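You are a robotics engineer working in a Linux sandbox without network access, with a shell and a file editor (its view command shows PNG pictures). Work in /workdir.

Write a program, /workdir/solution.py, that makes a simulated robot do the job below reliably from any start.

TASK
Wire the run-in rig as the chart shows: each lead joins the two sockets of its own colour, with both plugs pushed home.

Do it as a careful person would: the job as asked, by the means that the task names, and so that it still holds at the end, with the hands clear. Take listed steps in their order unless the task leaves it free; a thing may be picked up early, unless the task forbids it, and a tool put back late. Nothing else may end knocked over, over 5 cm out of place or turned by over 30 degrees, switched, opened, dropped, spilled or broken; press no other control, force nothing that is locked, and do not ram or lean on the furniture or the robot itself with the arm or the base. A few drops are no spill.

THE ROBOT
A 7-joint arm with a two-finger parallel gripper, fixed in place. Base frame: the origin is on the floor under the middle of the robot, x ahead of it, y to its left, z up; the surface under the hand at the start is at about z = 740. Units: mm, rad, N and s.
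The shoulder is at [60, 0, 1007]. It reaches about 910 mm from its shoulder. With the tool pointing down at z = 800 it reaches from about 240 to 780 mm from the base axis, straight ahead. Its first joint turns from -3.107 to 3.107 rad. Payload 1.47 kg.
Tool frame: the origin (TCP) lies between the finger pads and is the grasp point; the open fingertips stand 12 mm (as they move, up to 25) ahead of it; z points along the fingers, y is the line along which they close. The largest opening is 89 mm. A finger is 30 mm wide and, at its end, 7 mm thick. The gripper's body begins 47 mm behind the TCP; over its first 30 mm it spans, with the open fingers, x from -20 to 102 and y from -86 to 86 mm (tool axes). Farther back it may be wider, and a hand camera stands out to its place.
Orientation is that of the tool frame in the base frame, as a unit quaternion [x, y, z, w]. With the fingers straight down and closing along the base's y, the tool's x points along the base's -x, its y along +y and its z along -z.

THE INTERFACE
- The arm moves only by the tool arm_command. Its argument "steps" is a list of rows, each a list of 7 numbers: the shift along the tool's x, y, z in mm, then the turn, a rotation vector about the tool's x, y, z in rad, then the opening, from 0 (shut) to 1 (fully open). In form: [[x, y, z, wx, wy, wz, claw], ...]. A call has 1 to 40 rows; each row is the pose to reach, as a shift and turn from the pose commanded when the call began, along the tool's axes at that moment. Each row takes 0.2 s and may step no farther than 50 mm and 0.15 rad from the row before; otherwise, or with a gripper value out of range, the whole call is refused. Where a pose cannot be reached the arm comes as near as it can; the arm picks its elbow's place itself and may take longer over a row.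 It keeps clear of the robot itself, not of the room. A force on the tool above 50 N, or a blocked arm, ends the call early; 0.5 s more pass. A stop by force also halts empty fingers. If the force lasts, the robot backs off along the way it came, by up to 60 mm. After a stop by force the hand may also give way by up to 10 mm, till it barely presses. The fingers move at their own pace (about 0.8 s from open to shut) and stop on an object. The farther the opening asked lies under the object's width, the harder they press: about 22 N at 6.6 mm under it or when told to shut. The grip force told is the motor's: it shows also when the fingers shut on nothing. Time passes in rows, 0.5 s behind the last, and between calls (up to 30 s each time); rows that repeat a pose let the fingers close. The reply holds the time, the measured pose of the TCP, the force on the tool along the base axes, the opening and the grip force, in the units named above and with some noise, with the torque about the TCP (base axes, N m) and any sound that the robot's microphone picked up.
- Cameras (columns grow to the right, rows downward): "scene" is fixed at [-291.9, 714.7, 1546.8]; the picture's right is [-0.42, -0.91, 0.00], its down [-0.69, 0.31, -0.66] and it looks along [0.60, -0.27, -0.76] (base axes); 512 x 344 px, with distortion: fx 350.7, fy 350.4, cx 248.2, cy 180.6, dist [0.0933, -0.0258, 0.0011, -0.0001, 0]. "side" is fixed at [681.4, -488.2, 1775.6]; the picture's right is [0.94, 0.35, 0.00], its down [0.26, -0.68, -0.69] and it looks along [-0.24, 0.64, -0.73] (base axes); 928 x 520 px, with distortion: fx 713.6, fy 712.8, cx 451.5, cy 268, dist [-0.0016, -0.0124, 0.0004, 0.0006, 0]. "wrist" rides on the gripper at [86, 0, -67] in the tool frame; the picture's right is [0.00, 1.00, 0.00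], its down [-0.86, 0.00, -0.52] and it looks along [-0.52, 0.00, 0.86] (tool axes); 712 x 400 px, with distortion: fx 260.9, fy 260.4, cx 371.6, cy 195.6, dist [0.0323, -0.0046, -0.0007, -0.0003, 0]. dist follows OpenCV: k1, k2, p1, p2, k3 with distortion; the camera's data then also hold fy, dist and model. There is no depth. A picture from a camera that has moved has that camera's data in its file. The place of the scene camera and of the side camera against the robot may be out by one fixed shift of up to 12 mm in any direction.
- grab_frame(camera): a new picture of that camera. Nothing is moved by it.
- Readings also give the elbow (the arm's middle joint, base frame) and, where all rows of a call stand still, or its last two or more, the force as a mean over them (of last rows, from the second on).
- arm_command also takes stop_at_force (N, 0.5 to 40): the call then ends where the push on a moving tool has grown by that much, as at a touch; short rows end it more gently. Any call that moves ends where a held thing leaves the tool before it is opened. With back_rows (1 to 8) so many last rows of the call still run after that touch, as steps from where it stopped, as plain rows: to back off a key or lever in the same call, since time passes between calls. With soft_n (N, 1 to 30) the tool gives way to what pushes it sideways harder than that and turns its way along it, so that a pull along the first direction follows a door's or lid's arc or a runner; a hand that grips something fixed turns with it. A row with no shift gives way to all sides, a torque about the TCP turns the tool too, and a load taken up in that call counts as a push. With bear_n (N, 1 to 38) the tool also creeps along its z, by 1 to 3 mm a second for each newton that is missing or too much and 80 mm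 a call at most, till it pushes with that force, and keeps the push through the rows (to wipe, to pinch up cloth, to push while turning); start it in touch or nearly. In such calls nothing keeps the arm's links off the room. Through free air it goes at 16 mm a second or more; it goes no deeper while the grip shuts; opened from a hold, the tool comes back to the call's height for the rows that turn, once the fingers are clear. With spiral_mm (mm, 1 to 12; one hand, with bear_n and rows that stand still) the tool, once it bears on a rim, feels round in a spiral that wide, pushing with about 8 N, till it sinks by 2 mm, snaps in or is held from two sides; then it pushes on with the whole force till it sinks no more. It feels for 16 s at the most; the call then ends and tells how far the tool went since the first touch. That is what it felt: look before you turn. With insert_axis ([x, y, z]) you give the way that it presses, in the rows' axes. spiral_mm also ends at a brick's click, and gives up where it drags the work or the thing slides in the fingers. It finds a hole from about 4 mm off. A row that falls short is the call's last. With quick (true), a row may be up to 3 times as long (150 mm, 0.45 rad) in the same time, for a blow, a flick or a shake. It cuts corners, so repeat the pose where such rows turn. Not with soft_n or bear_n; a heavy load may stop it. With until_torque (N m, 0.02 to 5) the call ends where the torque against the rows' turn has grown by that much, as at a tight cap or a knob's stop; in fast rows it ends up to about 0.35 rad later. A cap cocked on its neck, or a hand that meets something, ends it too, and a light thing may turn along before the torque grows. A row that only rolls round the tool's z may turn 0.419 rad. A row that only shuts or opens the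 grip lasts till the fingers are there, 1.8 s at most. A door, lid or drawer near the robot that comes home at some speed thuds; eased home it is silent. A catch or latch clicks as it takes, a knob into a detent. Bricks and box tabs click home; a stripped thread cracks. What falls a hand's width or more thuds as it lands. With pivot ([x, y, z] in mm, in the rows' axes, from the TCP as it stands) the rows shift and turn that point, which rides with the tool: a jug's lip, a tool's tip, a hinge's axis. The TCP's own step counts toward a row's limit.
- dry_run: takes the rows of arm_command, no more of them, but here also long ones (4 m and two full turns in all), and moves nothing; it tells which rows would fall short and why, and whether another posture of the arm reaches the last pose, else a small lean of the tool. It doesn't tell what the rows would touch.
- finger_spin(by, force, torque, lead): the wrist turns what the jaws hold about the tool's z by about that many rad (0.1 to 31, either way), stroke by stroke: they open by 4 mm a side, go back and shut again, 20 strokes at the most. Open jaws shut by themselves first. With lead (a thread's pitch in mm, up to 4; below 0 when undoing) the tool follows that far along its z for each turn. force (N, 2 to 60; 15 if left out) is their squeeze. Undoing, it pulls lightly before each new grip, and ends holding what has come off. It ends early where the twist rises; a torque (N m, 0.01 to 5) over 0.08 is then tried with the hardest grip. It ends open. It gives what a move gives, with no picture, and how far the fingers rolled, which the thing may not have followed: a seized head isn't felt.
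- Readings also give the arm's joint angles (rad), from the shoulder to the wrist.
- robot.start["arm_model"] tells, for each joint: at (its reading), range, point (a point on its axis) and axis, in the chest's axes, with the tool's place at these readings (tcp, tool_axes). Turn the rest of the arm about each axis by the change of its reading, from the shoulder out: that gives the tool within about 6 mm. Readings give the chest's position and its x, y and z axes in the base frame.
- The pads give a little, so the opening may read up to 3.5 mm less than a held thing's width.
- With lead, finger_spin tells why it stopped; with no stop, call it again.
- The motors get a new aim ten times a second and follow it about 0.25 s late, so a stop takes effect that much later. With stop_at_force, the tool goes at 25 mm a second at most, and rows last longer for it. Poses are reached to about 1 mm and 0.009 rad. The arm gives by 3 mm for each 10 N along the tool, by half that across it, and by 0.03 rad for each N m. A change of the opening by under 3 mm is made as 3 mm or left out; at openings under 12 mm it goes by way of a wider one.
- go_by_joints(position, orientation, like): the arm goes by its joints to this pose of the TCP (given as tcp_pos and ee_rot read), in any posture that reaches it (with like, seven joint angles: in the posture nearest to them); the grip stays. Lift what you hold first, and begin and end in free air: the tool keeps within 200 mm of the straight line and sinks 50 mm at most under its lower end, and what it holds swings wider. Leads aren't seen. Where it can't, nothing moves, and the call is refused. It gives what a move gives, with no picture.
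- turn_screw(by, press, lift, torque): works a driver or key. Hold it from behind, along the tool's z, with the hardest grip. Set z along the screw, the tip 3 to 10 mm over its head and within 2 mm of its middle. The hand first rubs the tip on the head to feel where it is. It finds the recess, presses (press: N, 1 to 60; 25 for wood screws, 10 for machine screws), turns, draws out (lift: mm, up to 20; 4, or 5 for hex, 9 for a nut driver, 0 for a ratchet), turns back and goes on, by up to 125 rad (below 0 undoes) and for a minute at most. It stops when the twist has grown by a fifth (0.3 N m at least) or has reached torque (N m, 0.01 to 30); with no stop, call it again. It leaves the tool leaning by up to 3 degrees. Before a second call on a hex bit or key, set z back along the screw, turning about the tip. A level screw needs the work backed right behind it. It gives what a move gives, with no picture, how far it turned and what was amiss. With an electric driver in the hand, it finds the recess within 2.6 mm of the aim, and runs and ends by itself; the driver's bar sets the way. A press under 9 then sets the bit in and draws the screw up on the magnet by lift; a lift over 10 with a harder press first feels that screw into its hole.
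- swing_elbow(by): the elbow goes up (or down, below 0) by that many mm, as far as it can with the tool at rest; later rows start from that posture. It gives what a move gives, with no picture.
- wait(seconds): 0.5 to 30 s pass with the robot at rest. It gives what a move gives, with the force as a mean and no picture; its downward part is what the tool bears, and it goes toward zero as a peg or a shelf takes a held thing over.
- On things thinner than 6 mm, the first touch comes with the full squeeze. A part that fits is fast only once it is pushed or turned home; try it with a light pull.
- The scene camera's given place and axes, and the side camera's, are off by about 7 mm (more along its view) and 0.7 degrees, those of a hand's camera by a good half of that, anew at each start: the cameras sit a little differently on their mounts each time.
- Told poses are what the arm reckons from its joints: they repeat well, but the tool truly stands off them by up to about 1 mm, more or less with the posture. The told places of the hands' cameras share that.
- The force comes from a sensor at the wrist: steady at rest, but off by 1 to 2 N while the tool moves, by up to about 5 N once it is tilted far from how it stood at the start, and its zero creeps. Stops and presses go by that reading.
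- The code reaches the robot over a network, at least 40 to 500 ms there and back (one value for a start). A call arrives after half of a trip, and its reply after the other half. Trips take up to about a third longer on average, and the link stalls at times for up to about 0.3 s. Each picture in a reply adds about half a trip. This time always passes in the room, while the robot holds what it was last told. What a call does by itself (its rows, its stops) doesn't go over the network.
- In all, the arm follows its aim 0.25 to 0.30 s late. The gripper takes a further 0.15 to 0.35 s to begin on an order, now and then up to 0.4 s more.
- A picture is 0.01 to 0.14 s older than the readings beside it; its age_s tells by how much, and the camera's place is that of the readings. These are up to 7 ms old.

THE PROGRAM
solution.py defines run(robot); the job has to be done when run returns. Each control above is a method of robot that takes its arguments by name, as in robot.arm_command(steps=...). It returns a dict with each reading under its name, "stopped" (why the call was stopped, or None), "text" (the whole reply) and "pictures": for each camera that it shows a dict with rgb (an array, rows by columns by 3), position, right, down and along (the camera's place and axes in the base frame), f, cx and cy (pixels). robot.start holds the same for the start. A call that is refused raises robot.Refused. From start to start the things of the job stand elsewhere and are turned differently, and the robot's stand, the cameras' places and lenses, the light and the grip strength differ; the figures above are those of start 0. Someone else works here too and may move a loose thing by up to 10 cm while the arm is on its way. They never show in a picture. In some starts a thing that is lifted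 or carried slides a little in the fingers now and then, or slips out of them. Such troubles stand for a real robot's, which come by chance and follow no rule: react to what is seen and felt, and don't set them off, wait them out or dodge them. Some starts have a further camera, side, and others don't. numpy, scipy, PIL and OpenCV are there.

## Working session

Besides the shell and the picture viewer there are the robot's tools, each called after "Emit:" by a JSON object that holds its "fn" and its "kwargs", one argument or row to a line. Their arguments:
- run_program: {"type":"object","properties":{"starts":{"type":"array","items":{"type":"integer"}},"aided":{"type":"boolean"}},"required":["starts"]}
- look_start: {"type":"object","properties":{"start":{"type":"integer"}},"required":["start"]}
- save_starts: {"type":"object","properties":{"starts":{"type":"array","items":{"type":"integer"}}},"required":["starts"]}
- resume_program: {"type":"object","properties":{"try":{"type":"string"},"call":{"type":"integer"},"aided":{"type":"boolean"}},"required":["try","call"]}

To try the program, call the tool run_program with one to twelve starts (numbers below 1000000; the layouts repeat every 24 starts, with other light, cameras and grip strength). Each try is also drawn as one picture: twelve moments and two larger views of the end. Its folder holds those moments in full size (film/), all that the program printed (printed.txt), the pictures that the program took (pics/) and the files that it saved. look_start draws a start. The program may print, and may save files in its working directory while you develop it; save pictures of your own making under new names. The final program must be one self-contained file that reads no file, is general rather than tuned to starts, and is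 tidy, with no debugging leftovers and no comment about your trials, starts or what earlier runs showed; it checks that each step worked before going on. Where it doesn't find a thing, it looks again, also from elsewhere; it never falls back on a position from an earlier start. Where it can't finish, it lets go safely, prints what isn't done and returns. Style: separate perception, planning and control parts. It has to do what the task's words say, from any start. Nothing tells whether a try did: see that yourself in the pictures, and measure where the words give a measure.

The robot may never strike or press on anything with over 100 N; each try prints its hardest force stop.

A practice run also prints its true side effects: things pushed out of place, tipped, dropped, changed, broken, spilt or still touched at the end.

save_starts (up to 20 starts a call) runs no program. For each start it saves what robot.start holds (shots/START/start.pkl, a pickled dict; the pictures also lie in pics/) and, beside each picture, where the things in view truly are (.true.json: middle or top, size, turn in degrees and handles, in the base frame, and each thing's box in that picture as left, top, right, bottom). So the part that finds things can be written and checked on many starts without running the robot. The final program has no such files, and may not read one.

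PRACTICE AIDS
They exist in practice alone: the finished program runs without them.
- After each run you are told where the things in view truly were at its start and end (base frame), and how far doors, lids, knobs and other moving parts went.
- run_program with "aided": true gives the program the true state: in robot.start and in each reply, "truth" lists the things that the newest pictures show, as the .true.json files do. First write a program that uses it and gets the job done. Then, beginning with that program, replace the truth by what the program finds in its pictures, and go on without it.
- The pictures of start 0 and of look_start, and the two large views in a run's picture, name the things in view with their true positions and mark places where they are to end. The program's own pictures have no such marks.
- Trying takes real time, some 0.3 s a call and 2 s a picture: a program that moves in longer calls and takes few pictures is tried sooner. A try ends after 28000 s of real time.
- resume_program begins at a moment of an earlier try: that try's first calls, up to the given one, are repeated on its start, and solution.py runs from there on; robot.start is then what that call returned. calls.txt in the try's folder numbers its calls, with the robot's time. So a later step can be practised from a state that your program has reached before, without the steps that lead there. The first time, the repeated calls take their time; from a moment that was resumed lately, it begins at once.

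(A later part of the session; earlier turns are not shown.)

```bash
cd /workdir; ls; wc -l parts/*; cat build.sh; cat parts/p0_head.py
```

```text
__pycache__
an.py
base.py
build.sh
lg.sh
mkresume.py
montage.py
parts
pics
rp.py
runs
shots
solution.py
start0
t_body.py
t_body2.py
t_body3.py
t_cal2.py
t_calerr.py
t_calls.py
t_carve.py
t_crowd.py
t_g.py
t_gap.py
t_gap2.py
t_gap3.py
t_gap4.py
t_gap5.py
t_gapdata.py
t_grasps.py
t_hand.py
t_lay.py
t_loop.py
t_miss.py
t_moved.py
t_order.py
t_pin.py
t_plan.py
t_raw.py
t_s.py
t_see.py
t_see2.py
t_short.py
t_sock.py
t_states.py
t_stats.py
t_tr.py
t_tug.py
t_why.py
tmp
  148 parts/p0_head.py
  715 parts/p1_see.py
  393 parts/p2_plan.py
  490 parts/p3_do.py
   76 parts/p9_dev.py
 1822 total
#!/bin/sh
cd /workdir
if [ "$1" = dev ]; then cat parts/p0_head.py parts/p1_see.py parts/p2_plan.py parts/p3_do.py parts/p9_dev.py > solution.py
else cat parts/p0_head.py parts/p1_see.py parts/p2_plan.py parts/p3_do.py > solution.py; fi
python3 -m py_compile solution.py && wc -l solution.py
"""Wires the run-in rig: every lead is plugged into the two sockets of its own colour.

Perception  finds the socket row, calibrates the hand camera on it and fits a plug model to pictures.
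Planning    chooses the next plug, its socket, a free grip and a posture of the arm.
Control     picks, carries, lines up, pushes home and checks each plug.
Units are mm, rad and N; places are in the base frame unless a name says otherwise.
"""
import functools
import itertools

import cv2
import numpy as np
from scipy import ndimage
from scipy.optimize import least_squares
from scipy.spatial import cKDTree
from scipy.spatial.transform import Rotation

UP = np.array([0.0, 0.0, 1.0])
COLOURS = ("red", "black", "yellow", "green", "blue")
NOMINAL_BENCH_Z = 740.0

# The rig in its own frame: x into the socket face, y to the left, z up from the bench.
SOCKETS = (("red", 241), ("black", 204), ("red", 126), ("black", 89), ("yellow", -9),
           ("green", -46), ("blue", -83), ("yellow", -167), ("green", -204), ("blue", -241))
SOCKET_HEIGHT = 46.2
DISC_RADIUS = 10.5
RIG_BOXES = (((0, 72), (-266, 312), (0, 60)),
             ((69, 240), (-270, 314), (0, 128)),
             ((85, 240), (-262, -145), (0, 182)),
             ((220, 450), (-240, 240), (0, 270)))

# A plug in its own frame: x along the pin, from the middle of its length.
PIN_TIP, BODY_FRONT, BODY_REAR, BOOT_END = 30.0, 12.0, -18.0, -30.0
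BODY_HALF, PIN_RADIUS, CORD_RADIUS = 6.5, 2.0, 2.2
PIN_LENGTH = PIN_TIP - BODY_FRONT
CORD_LENGTH = 290.0

MAX_OPENING = 88.8


# ======================================================================== geometry

def unit(v):
    return np.asarray(v, float) / np.linalg.norm(v)


def turn(rotvec):
    return cv2.Rodrigues(np.array(rotvec, float))[0]


def rotvec_of(matrix):
    return Rotation.from_matrix(matrix).as_rotvec()


def level(heading):
    return np.array([np.cos(heading), np.sin(heading), 0.0])


def heading_of(v):
    return float(np.arctan2(v[1], v[0]))


def wrap(angle):
    return (angle + np.pi) % (2 * np.pi) - np.pi


def grid(*values):
    return np.stack(np.meshgrid(*values, indexing="ij"), -1).reshape(-1, len(values)).astype(float)


def corners(box):
    return grid(*box)


def box_distance(points, box):
    """Distance of points from an axis-parallel box; negative inside it."""
    low, high = np.array(box, float).T
    excess = np.maximum(low - points, points - high)
    return np.linalg.norm(np.maximum(excess, 0), axis=-1) + np.minimum(excess.max(-1), 0)


class Pose:
    """A frame: its origin p and its axes as the columns of R."""

    def __init__(self, p, R):
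        self.p, self.R = np.array(p, float), np.array(R, float)

    @classmethod
    def lying(cls, p, heading):
        return cls(p, turn(heading * UP))

    @property
    def heading(self):
        return heading_of(self.R[:, 0])

    def __mul__(self, other):
        return Pose(self.p + self.R @ other.p, self.R @ other.R)

    def inverse(self):
        return Pose(-self.R.T @ self.p, self.R.T)

    def to_base(self, points):
        return np.asarray(points, float) @ self.R.T + self.p

    def to_local(self, points):
        return (np.asarray(points, float) - self.p) @ self.R

    def shifted(self, shift):
        return Pose(self.p + shift, self.R)

    def at_height(self, z):
        return Pose([self.p[0], self.p[1], z], self.R)

    def nudged(self, step):
        """Moved by a shift and a rotation vector in its own axes."""
        return self * Pose(step[:3], turn(step[3:6]))

    def step_to(self, other):
        """The shift and rotation vector, in its own axes, that lead to another pose."""
        return np.r_[self.to_local(other.p), rotvec_of(self.R.T @ other.R)]

    def near(self, other, distance, angle):
        step = self.step_to(other)
        return np.linalg.norm(step[:3]) < distance and np.linalg.norm(step[3:]) < angle


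def tool_pose(p, heading, lean=0.0, roll=0.0):
    """The hand pointing down with its camera looking along heading; lean tips the fingers that way."""
    forward = level(heading)
    axes = np.column_stack([-forward, np.cross(UP, forward), -UP])
    return Pose(p, axes @ turn([0, -lean, 0]) @ turn([roll, 0, 0]))


def finger_reach(opening):
    """How far the fingertips stand ahead of the TCP."""
    return float(np.interp(opening, [0, 26, 44, 66, 89], [25.6, 25.4, 23.8, 19.5, 12.0]))


def hand_boxes(opening):
    """Boxes in the tool frame that enclose the hand, the two fingertips first."""
    half, tip = opening / 2, finger_reach(opening)
    steps = ((15.3, 7.5, 0, 21), (16, 12.5, 21, 39), (18, 22, 39, 50), (20, 28, 50, 60), (20, 36, 60, 75))
    fingers = [((-x, x), tuple(sorted((side * half, side * (half + y)))), (tip - far, tip - near))
               for x, y, near, far in steps for side in (-1, 1)]
    return fingers + [((-20, 34), (-58, 58), (-77, -50)), ((-65, 45), (-62, 62), (-220, -77)),
                      ((66, 102), (-18, 18), (-95, -47))]
```

```bash
cd /workdir; cat parts/p3_do.py
```

```text
# ======================================================================== control

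DOUBTFUL_GAP = 0.6       # a plug that shows farther out than this is pushed again
HOME_TOLERANCE = 1.3     # one that still shows farther out than this after the push is not home
SAG = 0.5                # of the tip of a held plug


class Setback(Exception):
    """A step did not work; the job goes on from a fresh look."""


class Arm:
    """Moves the hand and keeps its readings."""

    def __init__(self, robot):
        self.robot = robot
        self.kinematics = Kinematics(robot.start)
        self.snaps = 0
        self.note(robot.start)
        self.aim, self.claw = self.pose, min(self.opening / MAX_OPENING, 1.0)

    def note(self, reply):
        self.pose = Pose(reply["tcp_pos"], Rotation.from_quat(reply["ee_rot"]).as_matrix())
        self.joints = np.array(reply["joint angles"], float)
        self.opening, self.force = reply["opening"], np.array(reply["contact_force"], float)
        self.stopped = bool(reply.get("stopped"))
        self.snaps += "snap" in str(reply.get("heard"))

    def move(self, *waypoints, opening=None, rest=1, stride=45.0, guard=None, pushing=False):
        """Goes straight from waypoint to waypoint; False if it was stopped or fell short.

        guard is the growth of force that stops it; with pushing it need not arrive, and keeps up the push.
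        """
        if opening is not None:
            self.claw = opening / MAX_OPENING
        path, last = [], self.aim
        for waypoint in waypoints:
            step = last.step_to(waypoint)
            count = int(np.ceil(max(np.linalg.norm(step[:3]) / stride, np.linalg.norm(step[3:]) / 0.13, 1)))
            path += [last.nudged(step * min(k / count, 1)) for k in range(1, count + rest + 1)]
            last = waypoint
        options = {} if guard is None else {"stop_at_force": guard}
        for first in range(0, len(path), 20):
            part = path[first:first + 20]
            rows = [self.aim.step_to(pose).tolist() + [self.claw] for pose in part]
            self.note(self.robot.arm_command(steps=rows, **options))
            self.aim = part[-1]
            if self.stopped or not (pushing or self.aim.near(self.pose, 4, 0.05)):
                self.aim = Pose(self.pose.p, self.aim.R) if self.aim.near(self.pose, np.inf, 0.015) else self.pose
                return False
            if not pushing:
                self.aim = Pose((self.aim.p + self.pose.p) / 2, self.aim.R)
        return True

    def set_fingers(self, opening):
        self.move(self.aim, opening=opening, rest=3, pushing=True)

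    def grip(self, least, most):
        """Shuts the fingers in small steps, so that nothing is wedged; True if they hold a width in this range."""
        pose, force = self.pose, self.force
        for opening in np.arange(19, max(least - 3.5, 5), -3.3):
            self.move(self.aim, opening=opening, rest=0, pushing=True)
            if np.linalg.norm(self.force - force) > 8 or not pose.near(self.pose, 3, 0.05):
                return False
        if least < self.opening < most + 1.5:
            self.set_fingers(0)
        return self.claw == 0 and least < self.opening < most

    def relax(self):
        """Ends a push by aiming at where the hand is."""
        self.move(Pose(self.pose.p, self.aim.R), pushing=True)

    def feel_for_hole(self, direction):
        """Bears lightly in a direction and feels round in a spiral until the tip sinks."""
        self.note(self.robot.arm_command(steps=[[0.0] * 6 + [self.claw]] * 6, bear_n=10, spiral_mm=5,
                                         insert_axis=(self.aim.R.T @ direction).tolist()))
        self.aim = self.pose

    def go_by_joints(self, pose, posture):
        try:
            reply = self.robot.go_by_joints(position=pose.p.tolist(), like=posture.tolist(),
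                                            orientation=Rotation.from_matrix(pose.R).as_quat().tolist())
        except self.robot.Refused:
            return False
        self.note(reply)
        arrived = self.pose.near(pose, 4, 0.05)
        self.aim = pose if arrived else self.pose
        return arrived

    def picture(self):
        return self.robot.grab_frame(camera="wrist")["pictures"]["wrist"]


class Wiring:
    """The job, step by step, each step checked before the next."""

    MOST_MOVES, MOST_DRAWS, MOST_RESEATS = 60, 8, 8

    def __init__(self, robot):
        self.arm, self.bench = Arm(robot), Bench()
        self.kinematics = self.arm.kinematics
        self.planner = Planner(self.kinematics, self.bench)
        self.first_view = self.bench.view_of(robot.start["pictures"]["wrist"], self.arm.pose, self.arm.opening)
        self.searched, self.reseated, self.home = {}, [], set()

    # ---------------------------------------------------------------- getting about and looking

    def look(self):
        return self.bench.view_of(self.arm.picture(), self.arm.pose, self.arm.opening)

    def slacken(self):
        """Gives way to a cord that pulls the hand sideways."""
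        arm = self.arm
        pull = arm.force * [1, 1, 0]
        if np.linalg.norm(pull) > 3:
            target = arm.aim.shifted(30 * unit(pull))
            if self.planner.clears_rig(target, arm.opening, 6):
                arm.move(target, guard=7)

    def rise(self, height):
        """Draws the hand straight up to a height or to the end of its reach; False if a cord keeps it down."""
        arm, z = self.arm, self.bench.rig.bench_z + height
        for guard in (8, 10, 13, 17, 21, 25):
            if arm.aim.p[2] > z - 8 or arm.move(arm.aim.at_height(z), guard=guard, rest=0) or not arm.stopped:
                return True
            self.slacken()
            if arm.opening < 38:
                arm.set_fingers(arm.opening + 5)
        return arm.aim.p[2] > z - 30

    def travel(self, pose, opening, posture=None):
        """Takes the empty hand up, across and down to a pose, turning the wrist right round if it must."""
        arm, planner = self.arm, self.planner
        posture = self.kinematics.best_posture(pose, arm.joints) if posture is None else posture
        if posture is None or not planner.clears_rig(pose, opening):
            return False
        connected = self.kinematics.connected(arm.joints, posture)
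        if connected and arm.aim.near(pose, 30, 0.4) and arm.move(pose, opening=opening, guard=8):
            return True
        if not self.rise(TRAVEL_HEIGHT):
            return False
        over = planner.overhead(pose)
        if not (connected and arm.move(over, opening=opening) and self.kinematics.connected(arm.joints, posture)):
            arm.move(planner.in_lane(planner.overhead(arm.aim), TRAVEL_HEIGHT), opening=opening)
            gate = planner.in_lane(over, TRAVEL_HEIGHT)
            turned = arm.go_by_joints(gate, posture) or arm.go_by_joints(*self.kinematics.eased(gate, posture))
            if not (turned and arm.move(over)):
                return False
        return arm.move(pose)

    def look_from(self, place, angles):
        """A view from a place in the rig's frame; None if the hand cannot get there."""
        pose = self.planner.station(place, angles, self.arm.joints)
        return self.look() if pose is not None and self.travel(pose, MAX_OPENING) else None

    def find_rig(self):
        """Looks for the sockets from where the hand is, then from higher places all round."""
        arm, view = self.arm, self.first_view
        azimuth = heading_of(arm.pose.p - self.kinematics.shoulder)
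        height = max(arm.pose.p[2], NOMINAL_BENCH_Z + 330)
        for swing in (0, 0.5, -0.5, 1.0, -1.0, 1.6, -1.6, None):
            self.bench.rig = find_rig(view)
            if self.bench.rig is not None or swing is None:
                break
            lookout = tool_pose(self.kinematics.shoulder + 400 * level(azimuth + swing), azimuth + swing - 0.3)
            arm.move(arm.aim.at_height(height), lookout.at_height(height), opening=MAX_OPENING)
            view = self.look()
        return self.bench.rig is not None

    def survey(self):
        """Calibrates the camera on the sockets from several places, and notes the plugs seen from there."""
        bench, views, good_views, error = self.bench, [], 0, np.inf
        for station in CALIBRATION_STATIONS + SPARE_STATIONS:
            if station in SPARE_STATIONS and good_views >= 4 and error < 0.4:
                break
            view = self.look_from(*station)
            if view is None:
                continue
            if not views:
                bench.rig = find_rig(view) or bench.rig
                bench.colour = bench_colour_in(view, bench.rig)
                view.segment(bench.colour)
            views.append(view)
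            bench.rig, bench.mount, counts, error = calibrate(views, bench.rig, bench.mount, 12)
            good_views = sum(count >= 3 for count in counts)
        for view in views:
            view.set_mount(bench.mount)
            bench.update(view)
        return good_views >= 2 and error < 1

    def search(self, colour):
        """Looks for plugs of a colour from the likeliest place not yet tried; False if none is left."""
        rig = self.bench.rig
        likely = np.array([-200, 1.2 * np.mean([SOCKETS[k][1] for k in rig.sockets_of(colour)]), 200])
        for station in sorted(SEARCH_STATIONS, key=lambda station: np.linalg.norm(station[0] - likely)):
            if station not in self.searched:
                view = self.searched[station] = self.look_from(*station)
                if view is not None:
                    self.bench.update(view)
                    return True
        return False

    # ---------------------------------------------------------------- handling a plug

    def hover(self, pick):
        if not self.travel(pick.tool.shifted(HOVER_HEIGHT * UP), pick.grip.opening, pick.posture):
            self.planner.failed_grips.append(pick.grip.spot)
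            raise Setback("could not get over a plug")

    def approach(self, plug, socket):
        """Hovers over a plug until a look from there confirms the pick; returns the plug as seen then, and the pick."""
        planner = self.planner
        pick = planner.plan_pick(planner.grips_for(plug), socket, self.arm.joints)
        for loyalty in (0.5, 2, 6, 12):
            if pick is None:
                break
            self.hover(pick)
            view, expected = self.look(), plug
            seen = self.bench.update(view, [plug.colour])
            plug = min(seen, key=lambda other: np.linalg.norm(other.pose.p - expected.pose.p), default=None)
            if plug is None or np.linalg.norm(plug.pose.p - expected.pose.p) > 60:
                if pick.grip.part == "cord" and shows_cord(view, expected.colour, pick.grip.spot):
                    return expected, pick
                self.bench.forget(expected)
                self.bench.phantoms.append(expected.pose.p)
                raise Setback(f"a {expected.colour} plug is not where it was seen")
            pick = planner.plan_pick(planner.grips_for(plug), socket, self.arm.joints, loyalty)
            if pick is not None and pick.ready:
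                return plug, pick
        planner.failed_grips += [grip.spot for grip in planner.grips_for(plug)]
        raise Setback(f"no way to grip a {plug.colour} plug")

    def grasp(self, colour, pick):
        """Closes the fingers on a plug or its cord; returns the plug's pose in the tool frame.

        A plug that lies rolled onto an edge is wider and higher; one held by its cord is taken to trail straight.
        """
        arm, grip = self.arm, pick.grip
        self.bench.disturb(colour, grip.spot.p)
        self.searched = {}
        arm.move(pick.tool.shifted(HOVER_HEIGHT * UP), pick.tool.shifted(50 * UP), opening=grip.opening, rest=0)
        arm.move(pick.tool, guard=5, stride=8)
        if arm.pose.p[2] - pick.tool.p[2] + grip.gap < 7.5 and arm.grip(*grip.widths):
            heading = grip.spot.heading + np.pi * grip.backwards
            centre = np.r_[grip.centre[:2], grip.spot.p[2] + max(BODY_HALF, arm.opening / 2)]
            if grip.part == "cord":
                centre = grip.spot.p + grip.setback * level(heading) + BODY_HALF * UP
            return Pose(arm.pose.to_local(centre) * [1, 0, 1], pick.tool.R.T @ turn(heading * UP))
        self.planner.failed_grips.append(grip.spot)
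        self.let_go(grip.opening)
        self.bench.update(self.look())
        raise Setback(f"missed a {colour} plug")

    def let_go(self, opening=GRIP_OPENING - 2):
        """Opens the fingers and draws them straight up."""
        self.arm.set_fingers(opening)
        self.rise(CARRY_HEIGHT + 15)

    def carry(self, *waypoints):
        """Moves what is held, gently enough to notice a cord that catches."""
        width = self.arm.opening
        arrived = self.arm.move(*waypoints, guard=7, rest=0)
        if self.arm.opening < 0.6 * width:
            self.let_go()
            self.bench.update(self.look())
            raise Setback("a plug slipped out of the fingers")
        return arrived

    def lift(self, held):
        """Draws the held plug clear of the face and of seated plugs, and up to the lane."""
        arm, rig = self.arm, self.bench.rig
        tip = rig.frame.to_local((arm.pose * held).to_base([PIN_TIP, 0, 0]))
        raised = arm.aim.shifted(16 * UP - 4 * rig.inward)
        drawn = raised.shifted(-np.clip(tip[0] + 46, 0, 50) * rig.inward)
        up = drawn.at_height(rig.bench_z + CARRY_HEIGHT)
        return self.carry(raised, drawn, up, self.planner.in_lane(up, CARRY_HEIGHT))

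    def lay_down(self):
        """Lowers the hand until it or what it holds touches the bench, lets go and looks at the place."""
        arm = self.arm
        self.slacken()
        lowest = arm.aim.to_base(hand_points(round(arm.opening)))[:, 2].min()
        arm.move(arm.aim.shifted((self.bench.rig.bench_z + 2 - lowest) * UP), guard=4, rest=0)
        self.let_go()
        self.bench.update(self.look())

    def set_down(self, colour, held, dragged=False):
        """Takes the held plug to a free spot, low over the bench if it is dragged by its cord, and lays it there."""
        arm, rig = self.arm, self.bench.rig
        height = arm.aim.p[2] + DRAG_LIFT if dragged else rig.bench_z + CARRY_HEIGHT
        target = self.planner.plan_set_down(colour, arm.pose, held, arm.joints, dragged)
        if target is None:
            target = self.planner.in_lane(arm.aim.shifted(-50 * rig.inward), 0)
        self.carry(arm.aim.shifted(-4 * rig.inward).at_height(height), target.at_height(height))
        self.lay_down()

    def draw_out(self, colour):
        """Finds in space a lead whose plug does not lie open on the bench, and draws its end to a free spot."""
        leads = carve([view for view in self.searched.values() if view is not None], self.bench.rig)
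        self.searched = {}
        grips = self.planner.grips_in_space(colour, leads)
        pick = self.planner.plan_pick(grips, self.bench.open_sockets(colour)[0], self.arm.joints)
        if pick is None:
            raise Setback(f"no way to take the {colour} lead")
        self.hover(pick)
        held = self.grasp(colour, pick)
        self.planner.failed_grips.append(pick.grip.spot)
        self.set_down(colour, held, dragged=True)

    # ---------------------------------------------------------------- plugging in

    def slid_along_sight(self, held, advance):
        """The held pose whose tip is so much farther ahead and yet shows at the same place in the picture."""
        sight = held.to_base([PIN_TIP, 0, 0]) - self.first_view.tool.to_local(self.first_view.camera.p)
        return held.shifted(advance * sight / (sight @ held.R[:, 0]))

    def tool_for(self, held, hole, depth):
        """The hand's pose that holds a plug square to the face, with its tip this deep in the hole."""
        rig = self.bench.rig
        return Pose(hole + (depth - PIN_TIP) * rig.inward, rig.frame.R) * held.inverse()

    def depth_of(self, held, hole):
        return float(((self.arm.pose * held).to_base([PIN_TIP, 0, 0]) - hole) @ self.bench.rig.inward)

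    def push_home(self, held, hole):
        """Pushes a plug whose pin is in the hole, harder if need be; True if it was heard to snap in."""
        snaps = self.arm.snaps
        for overtravel in (6.5, 11):
            self.arm.move(self.tool_for(held, hole, PIN_LENGTH + overtravel), stride=3, rest=2, guard=30, pushing=True)
            self.arm.relax()
            if self.arm.snaps > snaps:
                return True
        return False

    def enter(self, held, hole, feel):
        """Puts the pin a little way into the hole, with feel by a spiral; returns how deep it got."""
        self.carry(self.tool_for(held, hole, -3 if feel else -5))
        if feel:
            self.arm.feel_for_hole(self.bench.rig.inward)
        else:
            self.arm.move(self.tool_for(held, hole, 6), stride=1.5, rest=2, pushing=True)
        return self.depth_of(held, hole)

    def insert(self, socket, held):
        """Brings the held plug to its socket and pushes it home; False if the pin did not get into the hole."""
        arm, rig = self.arm, self.bench.rig
        before = self.tool_for(held, rig.holes[socket], -STAND_OFF)
        if not self.carry(before.at_height(rig.bench_z + CARRY_HEIGHT), before):
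            return False
        view = self.look()
        held, hole = refine_hold(view, SOCKETS[socket][0], held), find_hole(view, rig.holes[socket], rig)
        hole = (rig.holes[socket] if hole is None else hole) + SAG * UP
        if held is None or not self.planner.clears_rig(self.tool_for(held, hole, PIN_LENGTH - 6), arm.opening):
            return False
        for feel in (False, True, True):
            depth = self.enter(held, hole, feel)
            if depth > 3:
                felt = (arm.pose * held).to_base([PIN_TIP - depth, 0, 0])
                snapped = self.push_home(held, felt if feel else hole)
                depth = self.depth_of(held, hole)
                if snapped or depth > 10:
                    return True
            held = self.slid_along_sight(held, np.clip(np.clip(depth, -1, 1.5) - depth, -6, 6))
            arm.move(self.tool_for(held, hole, -3), pushing=True)
        self.carry(self.tool_for(held, hole, -STAND_OFF))
        return False

    def look_at_sockets(self, left):
        return self.look_from((-35, left, CARRY_HEIGHT + 25), (0, 0, 0))

    def gap_at(self, socket, view):
        """How far a socket's plug stands out, or None; unless the view shows it home, also judged from either side."""
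        rig = self.bench.rig
        gaps = [view and seat_gap(view, rig, socket)]
        if gaps[0] is None or gaps[0] > HOME_TOLERANCE:
            views = [self.look_at_sockets(SOCKETS[socket][1] + side) for side in (30, -30)]
            gaps += [seat_gap(view, rig, socket) for view in views if view is not None]
        gaps = [gap for gap in gaps if gap is not None]
        return float(np.median(gaps)) if gaps else None

    def grasp_in_socket(self, socket, gap):
        """Takes hold of a plug that stands out of its socket; returns its pose in the tool frame, or None."""
        arm, rig = self.arm, self.bench.rig
        plug = rig.seat(socket).shifted(-gap * rig.inward)
        tool = tool_pose(plug.p - (USUAL_SETBACK + 1) * rig.inward + 20 * UP, rig.heading)
        if self.travel(tool.shifted(45 * UP), GRIP_OPENING - 2) and arm.move(tool, guard=5) and arm.grip(*BODY_WIDTHS):
            return arm.pose.inverse() * plug
        return None

    def give_up(self, socket, held):
        """Takes a plug that would not go in away from its socket and lays it down, to begin afresh."""
        self.planner.failed_sockets.append(socket)
        self.carry(self.planner.in_lane(self.arm.aim, CARRY_HEIGHT))
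        self.set_down(SOCKETS[socket][0], held)

    def check_seat(self, socket, view):
        """Notes whether a socket's plug is home. One that stands out is pushed again, and pulled out if that fails."""
        hole, seated = self.bench.rig.holes[socket], self.bench.seated
        self.home.discard(socket)
        gap, allowed, pushes = self.gap_at(socket, view), DOUBTFUL_GAP, 0
        while gap is not None and gap > allowed and self.reseated.count(socket) < self.MOST_RESEATS:
            self.reseated.append(socket)
            held = self.grasp_in_socket(socket, gap)
            if held is not None and pushes == 2:
                seated.discard(socket)
                self.arm.move(self.tool_for(held, hole, -STAND_OFF), stride=4, guard=25)
                return self.give_up(socket, held)
            if held is not None:
                self.push_home(held, hole)
                allowed, pushes = HOME_TOLERANCE, pushes + 1
            self.let_go()
            gap = self.gap_at(socket, self.look())
        if gap is None:
            seated.discard(socket)
        elif gap <= HOME_TOLERANCE:
            self.home.add(socket)

    def wire(self, plug, socket):
        """Takes one plug to its socket, or else to a spot from which that is easier."""
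        plug, pick = self.approach(plug, socket)
        held = self.grasp(plug.colour, pick)
        self.bench.forget(plug)
        if pick.grip.part == "cord":
            self.planner.failed_grips.append(pick.grip.spot)
            return self.set_down(plug.colour, held, dragged=True)
        if not self.lift(held):
            self.planner.failed_grips.append(pick.grip.spot)
            return self.lay_down()
        if not pick.direct:
            return self.set_down(plug.colour, held)
        if not self.insert(socket, held):
            return self.give_up(socket, held)
        self.let_go()
        view = self.look()
        self.bench.seated.add(socket)
        self.bench.update(view)
        self.check_seat(socket, view)

    def inspect(self):
        """Looks at every seated plug once more, from the front; True if none has come out."""
        count = len(self.bench.seated)
        for group in ((7, 8, 9), (4, 5, 6), (2, 3), (0, 1)):
            view = self.look_at_sockets(np.mean([SOCKETS[socket][1] for socket in group]))
            for socket in self.bench.seated.intersection(group):
                self.check_seat(socket, view)
        return len(self.bench.seated) == count

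    def choose(self):
        """The next plug and its socket, looking round for plugs as needed; None if no plug can be taken."""
        bench = self.bench
        while len(self.searched) < 2 and bench.unseen_colours():
            self.search(bench.unseen_colours()[0])
        move = self.planner.next_move(self.arm.pose.p)
        while move is None and bench.open_colours() and self.search(bench.open_colours()[0]):
            move = self.planner.next_move(self.arm.pose.p)
        return move

    def work(self):
        """Wires plug after plug until all are seen to be seated, or nothing more helps."""
        bench, draws = self.bench, 0
        for _ in range(self.MOST_MOVES):
            try:
                move, colours = self.choose(), bench.open_colours()
                if move is not None:
                    self.wire(*move)
                elif colours and draws < self.MOST_DRAWS:
                    draws += 1
                    self.draw_out(colours[draws % len(colours)])
                elif self.inspect():
                    break
            except (Setback, self.arm.robot.Refused, ValueError, cv2.error) as setback:
                print("Trying again:", setback)
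                if self.arm.claw == 0:
                    self.lay_down()

    def do(self):
        """Does the job; returns what is left undone."""
        bench = self.bench
        if not (self.find_rig() and self.survey()):
            return ["the rig's sockets were not found, so no lead is plugged in"]
        self.work()
        if self.rise(TRAVEL_HEIGHT):
            self.arm.move(self.planner.in_lane(self.arm.aim, TRAVEL_HEIGHT))
        return [f"{colour} socket {k + 1} of 10 has " + ("a plug that is not home" if k in bench.seated else "no plug")
                for k, (colour, _) in enumerate(SOCKETS) if k not in self.home]


def run(robot):
    undone = Wiring(robot).do()
    print("Not done: " + "; ".join(undone) if undone else "All ten plugs are home.")
```

```bash
cd /workdir; cat parts/p2_plan.py
```

```text
# ======================================================================== planning

GRIP_OPENING = 26.0
BODY_WIDTHS, CORD_WIDTHS = (10.8, 19.0), (0.6, 10.5)     # that the shut fingers may read
USUAL_SETBACK = 8.0      # of the TCP behind the middle of a plug
HOVER_HEIGHT = 70.0      # of the hand over a grip, where it looks at the plug
CARRY_HEIGHT = 100.0     # of the TCP over the bench
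TRAVEL_HEIGHT = 215.0    # of the TCP over the bench, where no loop of cord reaches the fingers
LANE = -95.0             # the hand travels at least this far in front of the face
DRAG_LIFT = 18.0         # of a cord by which a plug is drawn along
STAND_OFF = 24.0         # of the pin from the face, where plug and hole are both in sight
LEANS = np.radians([0, 6, 12, 22])
HOPELESS = 20.0          # the cost from which a grip is not tried

# Places to look from, in the rig's frame: TCP, then heading, lean and roll in degrees.
CALIBRATION_STATIONS = (((-155, 20, 310), (0, 0, 0)), ((-110, 220, 160), (0, 0, -20)), ((-95, 120, 120), (-30, 0, 0)),
                        ((-85, 0, 160), (0, 20, 0)), ((-50, -46, 85), (0, 0, 0)), ((-120, -200, 160), (-10, 0, 15)))
SPARE_STATIONS = tuple(((-75, y, 140), (y / 30, 0, 0)) for y in range(-260, 261, 130))
SEARCH_STATIONS = tuple(((x, y, z), (y / 30, lean, 0))
                        for x, z, lean in ((-140, 190, 0), (-20, 160, -22)) for y in range(-390, 391, 130))


class Kinematics:
    """Joint angles for poses of the tool, from the told model of the arm."""

    def __init__(self, start):
        model = start["arm_model"]
        chest = Pose(start["chest position"], np.transpose(start["chest axes"]))
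        self.rest = np.array(model["at"], float)
        self.points = chest.to_base(model["point"])
        self.axes = np.array([unit(chest.R @ axis) for axis in model["axis"]])
        self.tool = chest * Pose(model["tcp"], np.transpose(model["tool_axes"]))
        self.shoulder = self.points[0]
        self.low, self.high = np.transpose(model["range"]) + np.array([[0.06], [-0.06]])
        self.low[[0, 2, 3, 4]], self.high[[0, 2, 4]] = (-1.95, -1.3, 0.75, -1.1), (1.95, 1.3, 1.1)

    def forward(self, joints):
        pose = Pose(np.zeros(3), np.eye(3))
        for point, axis, angle in zip(self.points, self.axes, joints - self.rest):
            rotation = turn(axis * angle)
            pose = pose * Pose(point - rotation @ point, rotation)
        return pose * self.tool

    def distance(self, place):
        return float(np.linalg.norm((place - self.shoulder)[:2]))

    def postures(self, pose):
        """The joint angles that reach a pose with the elbow up: two sets near the stop of the wrist's roll."""
        def errors(joints):
            return np.r_[self.forward(joints).step_to(pose) * [1, 1, 1, 300, 300, 300], joints[2], joints[4]]

        azimuth = heading_of(pose.p - self.shoulder)
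        roll = wrap(azimuth - pose.heading)
        postures = []
        for last in {roll, roll - 2 * np.pi * np.sign(roll)} if abs(roll) > 2.3 else {roll}:
            guess = self.plain_posture(azimuth, last)
            fit = least_squares(errors, guess, bounds=(self.low, self.high), max_nfev=30, ftol=1e-3)
            if np.linalg.norm(fit.fun[:6]) < 0.5:
                postures.append(fit.x)
        return postures

    def plain_posture(self, azimuth, roll):
        return np.clip([azimuth, 0.4, 0, 1.8, 0, 1.0, roll], self.low + 0.01, self.high - 0.01)

    def eased(self, pose, posture):
        """A pose and posture at the same place that keep the wrist's roll farther from its stop."""
        azimuth, roll = heading_of(pose.p - self.shoulder), np.clip(posture[6], -2.2, 2.2)
        return tool_pose(pose.p, azimuth - roll), self.plain_posture(azimuth, roll)

    @staticmethod
    def connected(first, second):
        """Whether the hand gets from one posture to the other by the shorter turn, with the elbow not swung round."""
        return abs((second - first) @ [1, 0, 1, 0, 0, 0, -1]) < 2.6 and abs(first[2]) < 1.6

    def effort(self, posture, present):
        return 0.5 * posture[2] ** 2 + (0 if self.connected(present, posture) else 0.5)

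    def best_posture(self, pose, present, direct=False):
        """The easiest posture for a pose, or None; with direct, only one that needs no full turn of the wrist."""
        postures = [posture for posture in self.postures(pose) if not direct or self.connected(present, posture)]
        return min(postures, key=lambda posture: self.effort(posture, present), default=None)


@functools.lru_cache(maxsize=None)
def hand_points(opening):
    return np.concatenate([grid(*(np.linspace(low, high, 3) for low, high in box)) for box in hand_boxes(opening)])


def hand_clearance(tool, opening, spheres):
    """The least distance of the hand, with the slot between its fingers, from rows of centre and radius."""
    if not len(spheres):
        return np.inf
    local, half = tool.to_local(spheres[:, :3]), opening / 2 + 7
    slot = ((-15, 15), (-half, half), (-50, finger_reach(opening)))
    return min(np.min(box_distance(local, box) - spheres[:, 3]) for box in hand_boxes(opening) + [slot])


def plug_spheres(poses):
    along = np.array([[x, 0, 0] for x in (-28, -21, -13, -3, 7, 16, 22, 28)], float)
    radii = [3.3, 4.7, 7, 7, 7, 2, 2, 2]
    return np.array([np.c_[pose.to_base(along), radii] for pose in poses]).reshape(-1, 4)


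def cord_spheres(rig, socket):
    """Where the cord of a seated plug is likely to hang, up to the middle of the lead's loop."""
    span = SOCKETS[sum(rig.sockets_of(SOCKETS[socket][0])) - socket][1] - SOCKETS[socket][1]
    radius, lengths = abs(span) / 2, np.arange(8, CORD_LENGTH / 2 + 8, 11)
    straight = np.minimum(lengths, (CORD_LENGTH - np.pi * radius) / 2)
    angles = (lengths - straight) / radius
    points = np.c_[BOOT_END - straight - radius * np.sin(angles), span / 2 * (1 - np.cos(angles)),
                   -40 * ramp(lengths, 0, 130) ** 1.5]
    return np.c_[rig.seat(socket).to_base(points), 3 + lengths / 12]


class Grip:
    """A way to take hold of a lead whose plug has its middle at centre.

    spot: where the fingers close, at the level that the lead lies on, heading as the hand does;
    part: "body" if the plug can go in as it is held, else "end" or "cord";
    gap: of the fingertips over the spot; widths: the least and most that the shut fingers may read;
    crowding: the share of the cost that comes from other leads.
    """

    def __init__(self, centre, spot, part="body", backwards=False, opening=GRIP_OPENING):
        self.centre, self.part, self.backwards, self.opening = centre, part, backwards, opening
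        self.spot, self.setback = spot.nudged([0, 0, 0, 0, 0, np.pi * backwards]), np.linalg.norm((centre - spot.p)[:2])
        self.gap, self.widths = (0.8, CORD_WIDTHS) if part == "cord" else (1.5, BODY_WIDTHS)
        self.cost, self.crowding, self.least_lean = 0.0, 0.0, 0.0

    def leans(self):
        """The leans of the hand at which the fingertips still reach well down the sides of the body."""
        return LEANS[self.gap + (self.setback * (self.part != "cord") + 5) * np.sin(LEANS) < 9.5]

    def tool(self, lean=0.0):
        """The pose of the hand that has its fingertips on the spot."""
        tool = tool_pose(np.zeros(3), self.spot.heading, lean)
        tips = self.spot.p + (self.gap + 15 * np.sin(lean)) * UP
        return tool.shifted(tips - finger_reach(self.opening) * tool.R[:, 2])


class Pick:
    """A grip with the hand's pose and posture for it.

    direct: the plug can go straight to its socket; ready: the hand already hovers over the grip.
    """

    def __init__(self, grip, tool, posture, direct, ready, cost):
        self.grip, self.tool, self.posture = grip, tool, posture
        self.direct, self.ready, self.cost = direct, ready, cost


class Planner:
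    """Chooses what to do next, and how, from what is known of the bench."""

    def __init__(self, kinematics, bench):
        self.kinematics, self.bench = kinematics, bench
        self.failed_grips, self.failed_sockets = [], []

    def station(self, place, angles, joints):
        """A pose to look from, given in the rig's frame and turned a little if the arm gets there more easily so."""
        rig, kinematics, options = self.bench.rig, self.kinematics, []
        heading, lean, roll = np.radians(angles)
        for swing in (0, -0.2, 0.2, -0.45, 0.45):
            pose = tool_pose(rig.frame.to_base(place), rig.heading + heading + swing, lean, roll)
            for posture in kinematics.postures(pose):
                options.append((abs(swing) + kinematics.effort(posture, joints), pose))
        return min(options, key=lambda option: option[0])[1] if options else None

    def in_lane(self, pose, height):
        """The pose drawn back to the lane in front of the rig, at a height over the bench."""
        rig = self.bench.rig
        ahead = max(rig.frame.to_local(pose.p)[0] - LANE, 0)
        return pose.shifted(-ahead * rig.inward).at_height(rig.bench_z + height)

    def overhead(self, pose):
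        """The pose raised to the height for travel, at a distance from the shoulder that suits the arm."""
        outward, distance = unit((pose.p - self.kinematics.shoulder) * [1, 1, 0]), self.kinematics.distance(pose.p)
        height = max(pose.p[2], self.bench.rig.bench_z + TRAVEL_HEIGHT)
        return pose.shifted((np.clip(distance, 450, 660) - distance) * outward).at_height(height)

    def clears_rig(self, tool, opening, margin=2.0):
        return self.bench.rig.clearance(tool.to_base(hand_points(round(opening)))).min() > margin

    def blocking(self, tool, opening, sockets, loop_cost=4.0):
        """The cost of having the hand here while these sockets are taken: by a plug, its stiff cord end or its loop."""
        rig, cost = self.bench.rig, 0.0
        for socket in sockets:
            if np.linalg.norm(rig.holes[socket] - tool.p) < 260:
                cord = cord_spheres(rig, socket)
                cost += (20 * ramp(hand_clearance(tool, opening, plug_spheres([rig.seat(socket)])), 3, 1)
                         + 5 * ramp(hand_clearance(tool, opening, cord[:3]), 2, -3)
                         + loop_cost * ramp(hand_clearance(tool, opening, cord[3:]), 3, -12))
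        return cost

    def usual_grip(self, plug_pose):
        spot = Pose.lying(plug_pose.p, plug_pose.heading).at_height(self.bench.rig.bench_z)
        return Grip(plug_pose.p, spot.nudged([-USUAL_SETBACK, 0, 0, 0, 0, 0]))

    def weigh_cords(self, plug, grip):
        """Notes the cost of cords that lie or hang where the fingers go; a shallow grip stays above those beside."""
        length, sides = np.arange(-16, 17, 2), np.outer([-1, 1], np.arange(9, grip.opening / 2 + 9, 2)).ravel()
        others, seated = set(COLOURS) - {plug.colour}, self.bench.seated_colours()
        strips = grip.spot.to_base(grid(length, sides, [CORD_RADIUS]))
        beside, foreign = plug.cords_at(strips, set(COLOURS)), plug.cords_at(strips, others)
        across = plug.cords_at(grip.spot.to_base(grid(length, (-4, 0, 4), [4 if grip.part == "cord" else 15])), others)
        hanging = plug.cords_at(grip.spot.to_base(grid(length, np.r_[sides, -4, 0, 4], (18, 34))), others & seated)
        shallow = max(beside, hanging) > 0.5 and grip.part != "cord"
        if shallow:
            grip.gap = 5.3
            grip.crowding += 1 + 0.3 * max(grip.setback - USUAL_SETBACK, 0)
        if max(foreign, across, hanging) > 0.5:
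            grip.widths = (grip.widths[0], min(grip.widths[1], 16.0))
        grip.crowding += 4 * beside * (not shallow) + 6 * across + 1.5 * hanging

    def rated(self, grips, obstacles):
        """Those grips that keep clear of the rig, the cheapest first once obstacles and past failures are counted."""
        clear = []
        for grip in grips:
            leans = (lean for lean in grip.leans() if self.clears_rig(grip.tool(lean), grip.opening))
            grip.least_lean = next(leans, None)
            if grip.least_lean is not None:
                tool = grip.tool(grip.least_lean)
                grip.crowding += (10 * ramp(hand_clearance(tool, grip.opening, obstacles), 1.5, -1)
                                  + self.blocking(tool, grip.opening, self.bench.seated, 1.5)
                                  + sum(2 * grip.spot.near(other, 9, 0.3) + 1.5 * grip.spot.near(other, 25, np.inf)
                                        for other in self.failed_grips))
                grip.cost += 0.4 * (grip.opening < GRIP_OPENING) + 5 * grip.least_lean + grip.crowding
                clear.append(grip)
        return sorted(clear, key=lambda grip: grip.cost)

    def grips_for(self, plug):
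        """The ways to take a plug that lies on the bench, by its body or by the cord behind it."""
        floor = Pose.lying(plug.pose.p, plug.pose.heading).at_height(self.bench.rig.bench_z)
        spots = [(floor.nudged([-setback, 0, 0, 0, 0, 0]), cost, part) for setback, cost, part in
                 ((USUAL_SETBACK, 0, "body"), (15, 0.9, "body"), (22, 2.5, "body"), (-5, 5, "end"))]
        spots += [(pose.at_height(floor.p[2]), 6 + 0.4 * k, "cord") for k, pose in enumerate(plug.cord[1:10:2])]
        under_loop = any(np.linalg.norm(plug.pose.p - place) < 10 for place in self.bench.under_loops)
        grips = []
        for (spot, cost, part), backwards, opening in itertools.product(spots, (False, True), (GRIP_OPENING, 21.0)):
            grip = Grip(plug.pose.p, spot, "end" if backwards and part == "body" else part, backwards, opening)
            grip.cost = max(cost, 3) + 3 if backwards else cost
            grip.crowding = 9.0 * (under_loop and part != "cord")
            self.weigh_cords(plug, grip)
            grips.append(grip)
        return self.rated(grips, plug_spheres([other.pose for other in self.bench.loose if other is not plug]))

    def grips_in_space(self, colour, leads):
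        """The ways to take a lead near its loose end, wherever that hangs, given the points of all leads."""
        bench, own = self.bench, leads[colour]
        anchors = bench.anchors(colour)
        for anchor in anchors:
            own = own[np.linalg.norm(own - anchor - 30 * bench.rig.inward, axis=1) > 45]
        if not len(own):
            return []
        others = np.concatenate([points for name, points in leads.items() if name != colour])
        end, pieces = loose_end(own)
        grips = []
        for (piece, clearness), backwards in itertools.product(pieces, (False, True)):
            spot = piece.at_height(max(piece.p[2] - 11, bench.rig.bench_z))
            grip = Grip(end, spot, "cord", backwards, 30.0)
            inside = box_distance(spot.to_local(others), ((-16, 16), (-22, 22), (0, 100))) < 0
            grip.widths, grip.crowding = (CORD_WIDTHS[0], BODY_WIDTHS[1]), 6 * ramp(np.sum(inside), 0, 25)
            grip.cost = (min(np.linalg.norm(piece.p - end) / 25, 8) + 8 * ramp(clearness, 0.5, 0.2) + backwards
                         + sum(6 * ramp(np.linalg.norm(piece.p - anchor), 105, 35) for anchor in anchors))
            grips.append(grip)
        return self.rated(grips, [])

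    def pairing_cost(self, plug, socket):
        """The cost of a lead's first plug going to this socket: a crossed cord, or the other plug dragged along."""
        rig, hole, cost = self.bench.rig, self.bench.rig.holes[socket], 0.0
        for twin in (other.pose.p for other in self.bench.loose_of(plug.colour) if other is not plug):
            rest = rig.holes[sum(rig.sockets_of(plug.colour)) - socket]
            side = (plug.pose.p - twin) @ rig.left
            cost += (3 * (side * (hole - rest) @ rig.left < 0) + 1 * (side * (hole - twin) @ rig.left < 0)
                     + max(np.linalg.norm(twin - hole) - CORD_LENGTH, 0) / 100)
        return cost

    def lifting_cost(self, plug, other):
        """The cost of taking a plug up while another lies loose on a lead that crosses over its own."""
        return max((ramp(np.linalg.norm(plug.pose.p - place), 200, 60)
                    * (1 + 7 * ramp(np.linalg.norm(other.pose.p - place), 150, 30))
                    for upper, lower, place in self.bench.crossings if (upper, lower) == (other.colour, plug.colour)),
                   default=0.0)

    def urgency_cost(self, plug, grips, hand):
        """Why a plug should wait: it is crowded, doubtful or far.

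        One that is awkward anyhow needs the room now.
        """
        awkward = min(grip.cost - grip.crowding for grip in grips)
        return (grips[0].cost - 1.3 * awkward + 3 * (1 - plug.trust) + np.linalg.norm(plug.pose.p - hand) / 700
                + max(self.kinematics.distance(plug.pose.p) - 715, 0) / 30
                + 2.5 * (len(self.bench.open_sockets(plug.colour)) - 1))

    def next_move(self, hand):
        """The plug and socket that begin the order in which the plugs are least in each other's way, or None."""
        bench = self.bench
        plugs, now, blocked = [], [], []
        for plug in bench.loose:
            grips = self.grips_for(plug)
            if grips and grips[0].cost < HOPELESS:
                plugs.append(plug)
                now.append(self.urgency_cost(plug, grips, hand))
                tool = self.usual_grip(plug.pose).tool()
                blocked.append([min(self.blocking(tool, GRIP_OPENING, [k]), 10) for k in range(len(SOCKETS))])
        under = [[self.lifting_cost(plug, other) for other in plugs] for plug in plugs]
        pairing = {(n, k): self.pairing_cost(plug, k)
                   for n, plug in enumerate(plugs) for k in bench.open_sockets(plug.colour)}

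        def options(left, taken):
            for (n, k), pair in pairing.items():
                if n in left and k not in taken:
                    first = all(SOCKETS[other][0] != plugs[n].colour for other in taken)
                    cost = pair * first + sum(blocked[n][other] for other in taken) + sum(under[n][m] for m in left)
                    yield cost + rest(left - {n}, taken | {k}), n, k

        @functools.lru_cache(maxsize=None)
        def rest(left, taken):
            return min((cost for cost, _, _ in options(left, taken)), default=0.0)

        moves = [(cost + now[n] + 2 * self.failed_sockets.count(k), n, k)
                 for cost, n, k in options(frozenset(range(len(plugs))), frozenset())]
        return (plugs[min(moves)[1]], min(moves)[2]) if moves else None

    def plan_pick(self, grips, socket, joints, loyalty=0.0):
        """The best of these grips on a plug that is bound for a socket, as a pick; None if none will do.

        loyalty is the cost of a pick over which the hand does not yet hover.
        """
        rig, kinematics, best = self.bench.rig, self.kinematics, None
        below = kinematics.forward(joints).shifted(-HOVER_HEIGHT * UP)

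        @functools.lru_cache(maxsize=None)
        def at_socket(lean):
            return kinematics.postures(tool_pose(rig.seat(socket).p + 20 * UP, rig.heading, lean))

        for grip in grips:
            if grip.cost >= (HOPELESS if best is None else min(best.cost, HOPELESS)):
                break
            for lean in (lean for lean in grip.leans() if lean >= grip.least_lean):
                tool = grip.tool(lean)
                postures = kinematics.postures(tool) if self.clears_rig(tool, grip.opening) else []
                for posture in postures:
                    onward = [other for other in at_socket(lean) if kinematics.connected(posture, other)]
                    direct = bool(onward) and grip.part == "body"
                    ready = kinematics.connected(joints, posture) and below.near(tool, 25, 0.3)
                    cost = grip.cost + 5 * (lean - grip.least_lean) + loyalty * (not ready)
                    cost += kinematics.effort(posture, joints)
                    cost += kinematics.effort(onward[0], posture) if direct else 3.5 * (grip.part == "body")
                    if best is None or cost < best.cost:
                        best = Pick(grip, tool, posture, direct, ready, cost)
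                if postures:
                    break
        return best

    def plan_set_down(self, colour, tool, held, joints, dragged):
        """The hand's pose that lays a plug on a free spot, from where it is easily picked up again.

        held is the plug's pose in the tool frame; a dragged plug trails behind the hand on its cord.
        """
        bench, rig = self.bench, self.bench.rig
        here = (tool * held).p
        anchors = bench.anchors(colour)
        tether = 0.85 * (CORD_LENGTH - BOOT_END - np.linalg.norm((here - tool.p)[:2])) if dragged else 185
        headings, targets = np.radians([0, -30, 30, -65, 65]), []
        for x, y, heading in grid(np.arange(-200, -79, 20), np.arange(-400, 401, 20), headings):
            spot = Pose.lying(rig.frame.to_base([x, y, BODY_HALF]), rig.heading + heading)
            target, distance = spot * held.inverse(), np.linalg.norm((spot.p - here)[:2])
            if distance < 260 and rig.frame.to_local(target.p)[0] > -235:
                cost = (abs(heading) + distance / 120 + max(x + 100, 0) / 20
                        + sum(max(np.linalg.norm(target.p - anchor) - tether, 0) / 6 for anchor in anchors)
                        + max(self.kinematics.distance(spot.p) - 660, 0) / 20
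                        + max(430 - self.kinematics.distance(target.p), 0) / 40
                        + 3 * sum(np.linalg.norm(spot.p - other.p) < 30 for other in self.failed_grips)
                        + 4 * dragged * abs(wrap(heading_of(tool.p - target.p) - spot.heading)))
                targets.append((cost, spot, target))
        area = grid(np.arange(-36, 37, 3), np.arange(-24, 25, 3), [0])
        neighbours = plug_spheres([other.pose for other in bench.loose])

        def crowding(spot, target):
            hands = [self.usual_grip(spot).tool(), target] + [tool.nudged(tool.step_to(target) / 2)] * dragged
            return (50 * bench.clutter(spot.to_base(area), colour).mean()
                    + 5 * (hand_clearance(target, 40, neighbours) < 3)
                    + sum(self.blocking(hand, GRIP_OPENING, bench.seated) for hand in hands))

        targets = [(cost + crowding(spot, target), target)
                   for cost, spot, target in sorted(targets, key=lambda entry: entry[0])[:300]]
        for _, target in sorted(targets, key=lambda entry: entry[0])[:60]:
            if self.clears_rig(target, GRIP_OPENING) and self.kinematics.best_posture(target, joints, True) is not None:
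                return target
        return None
```

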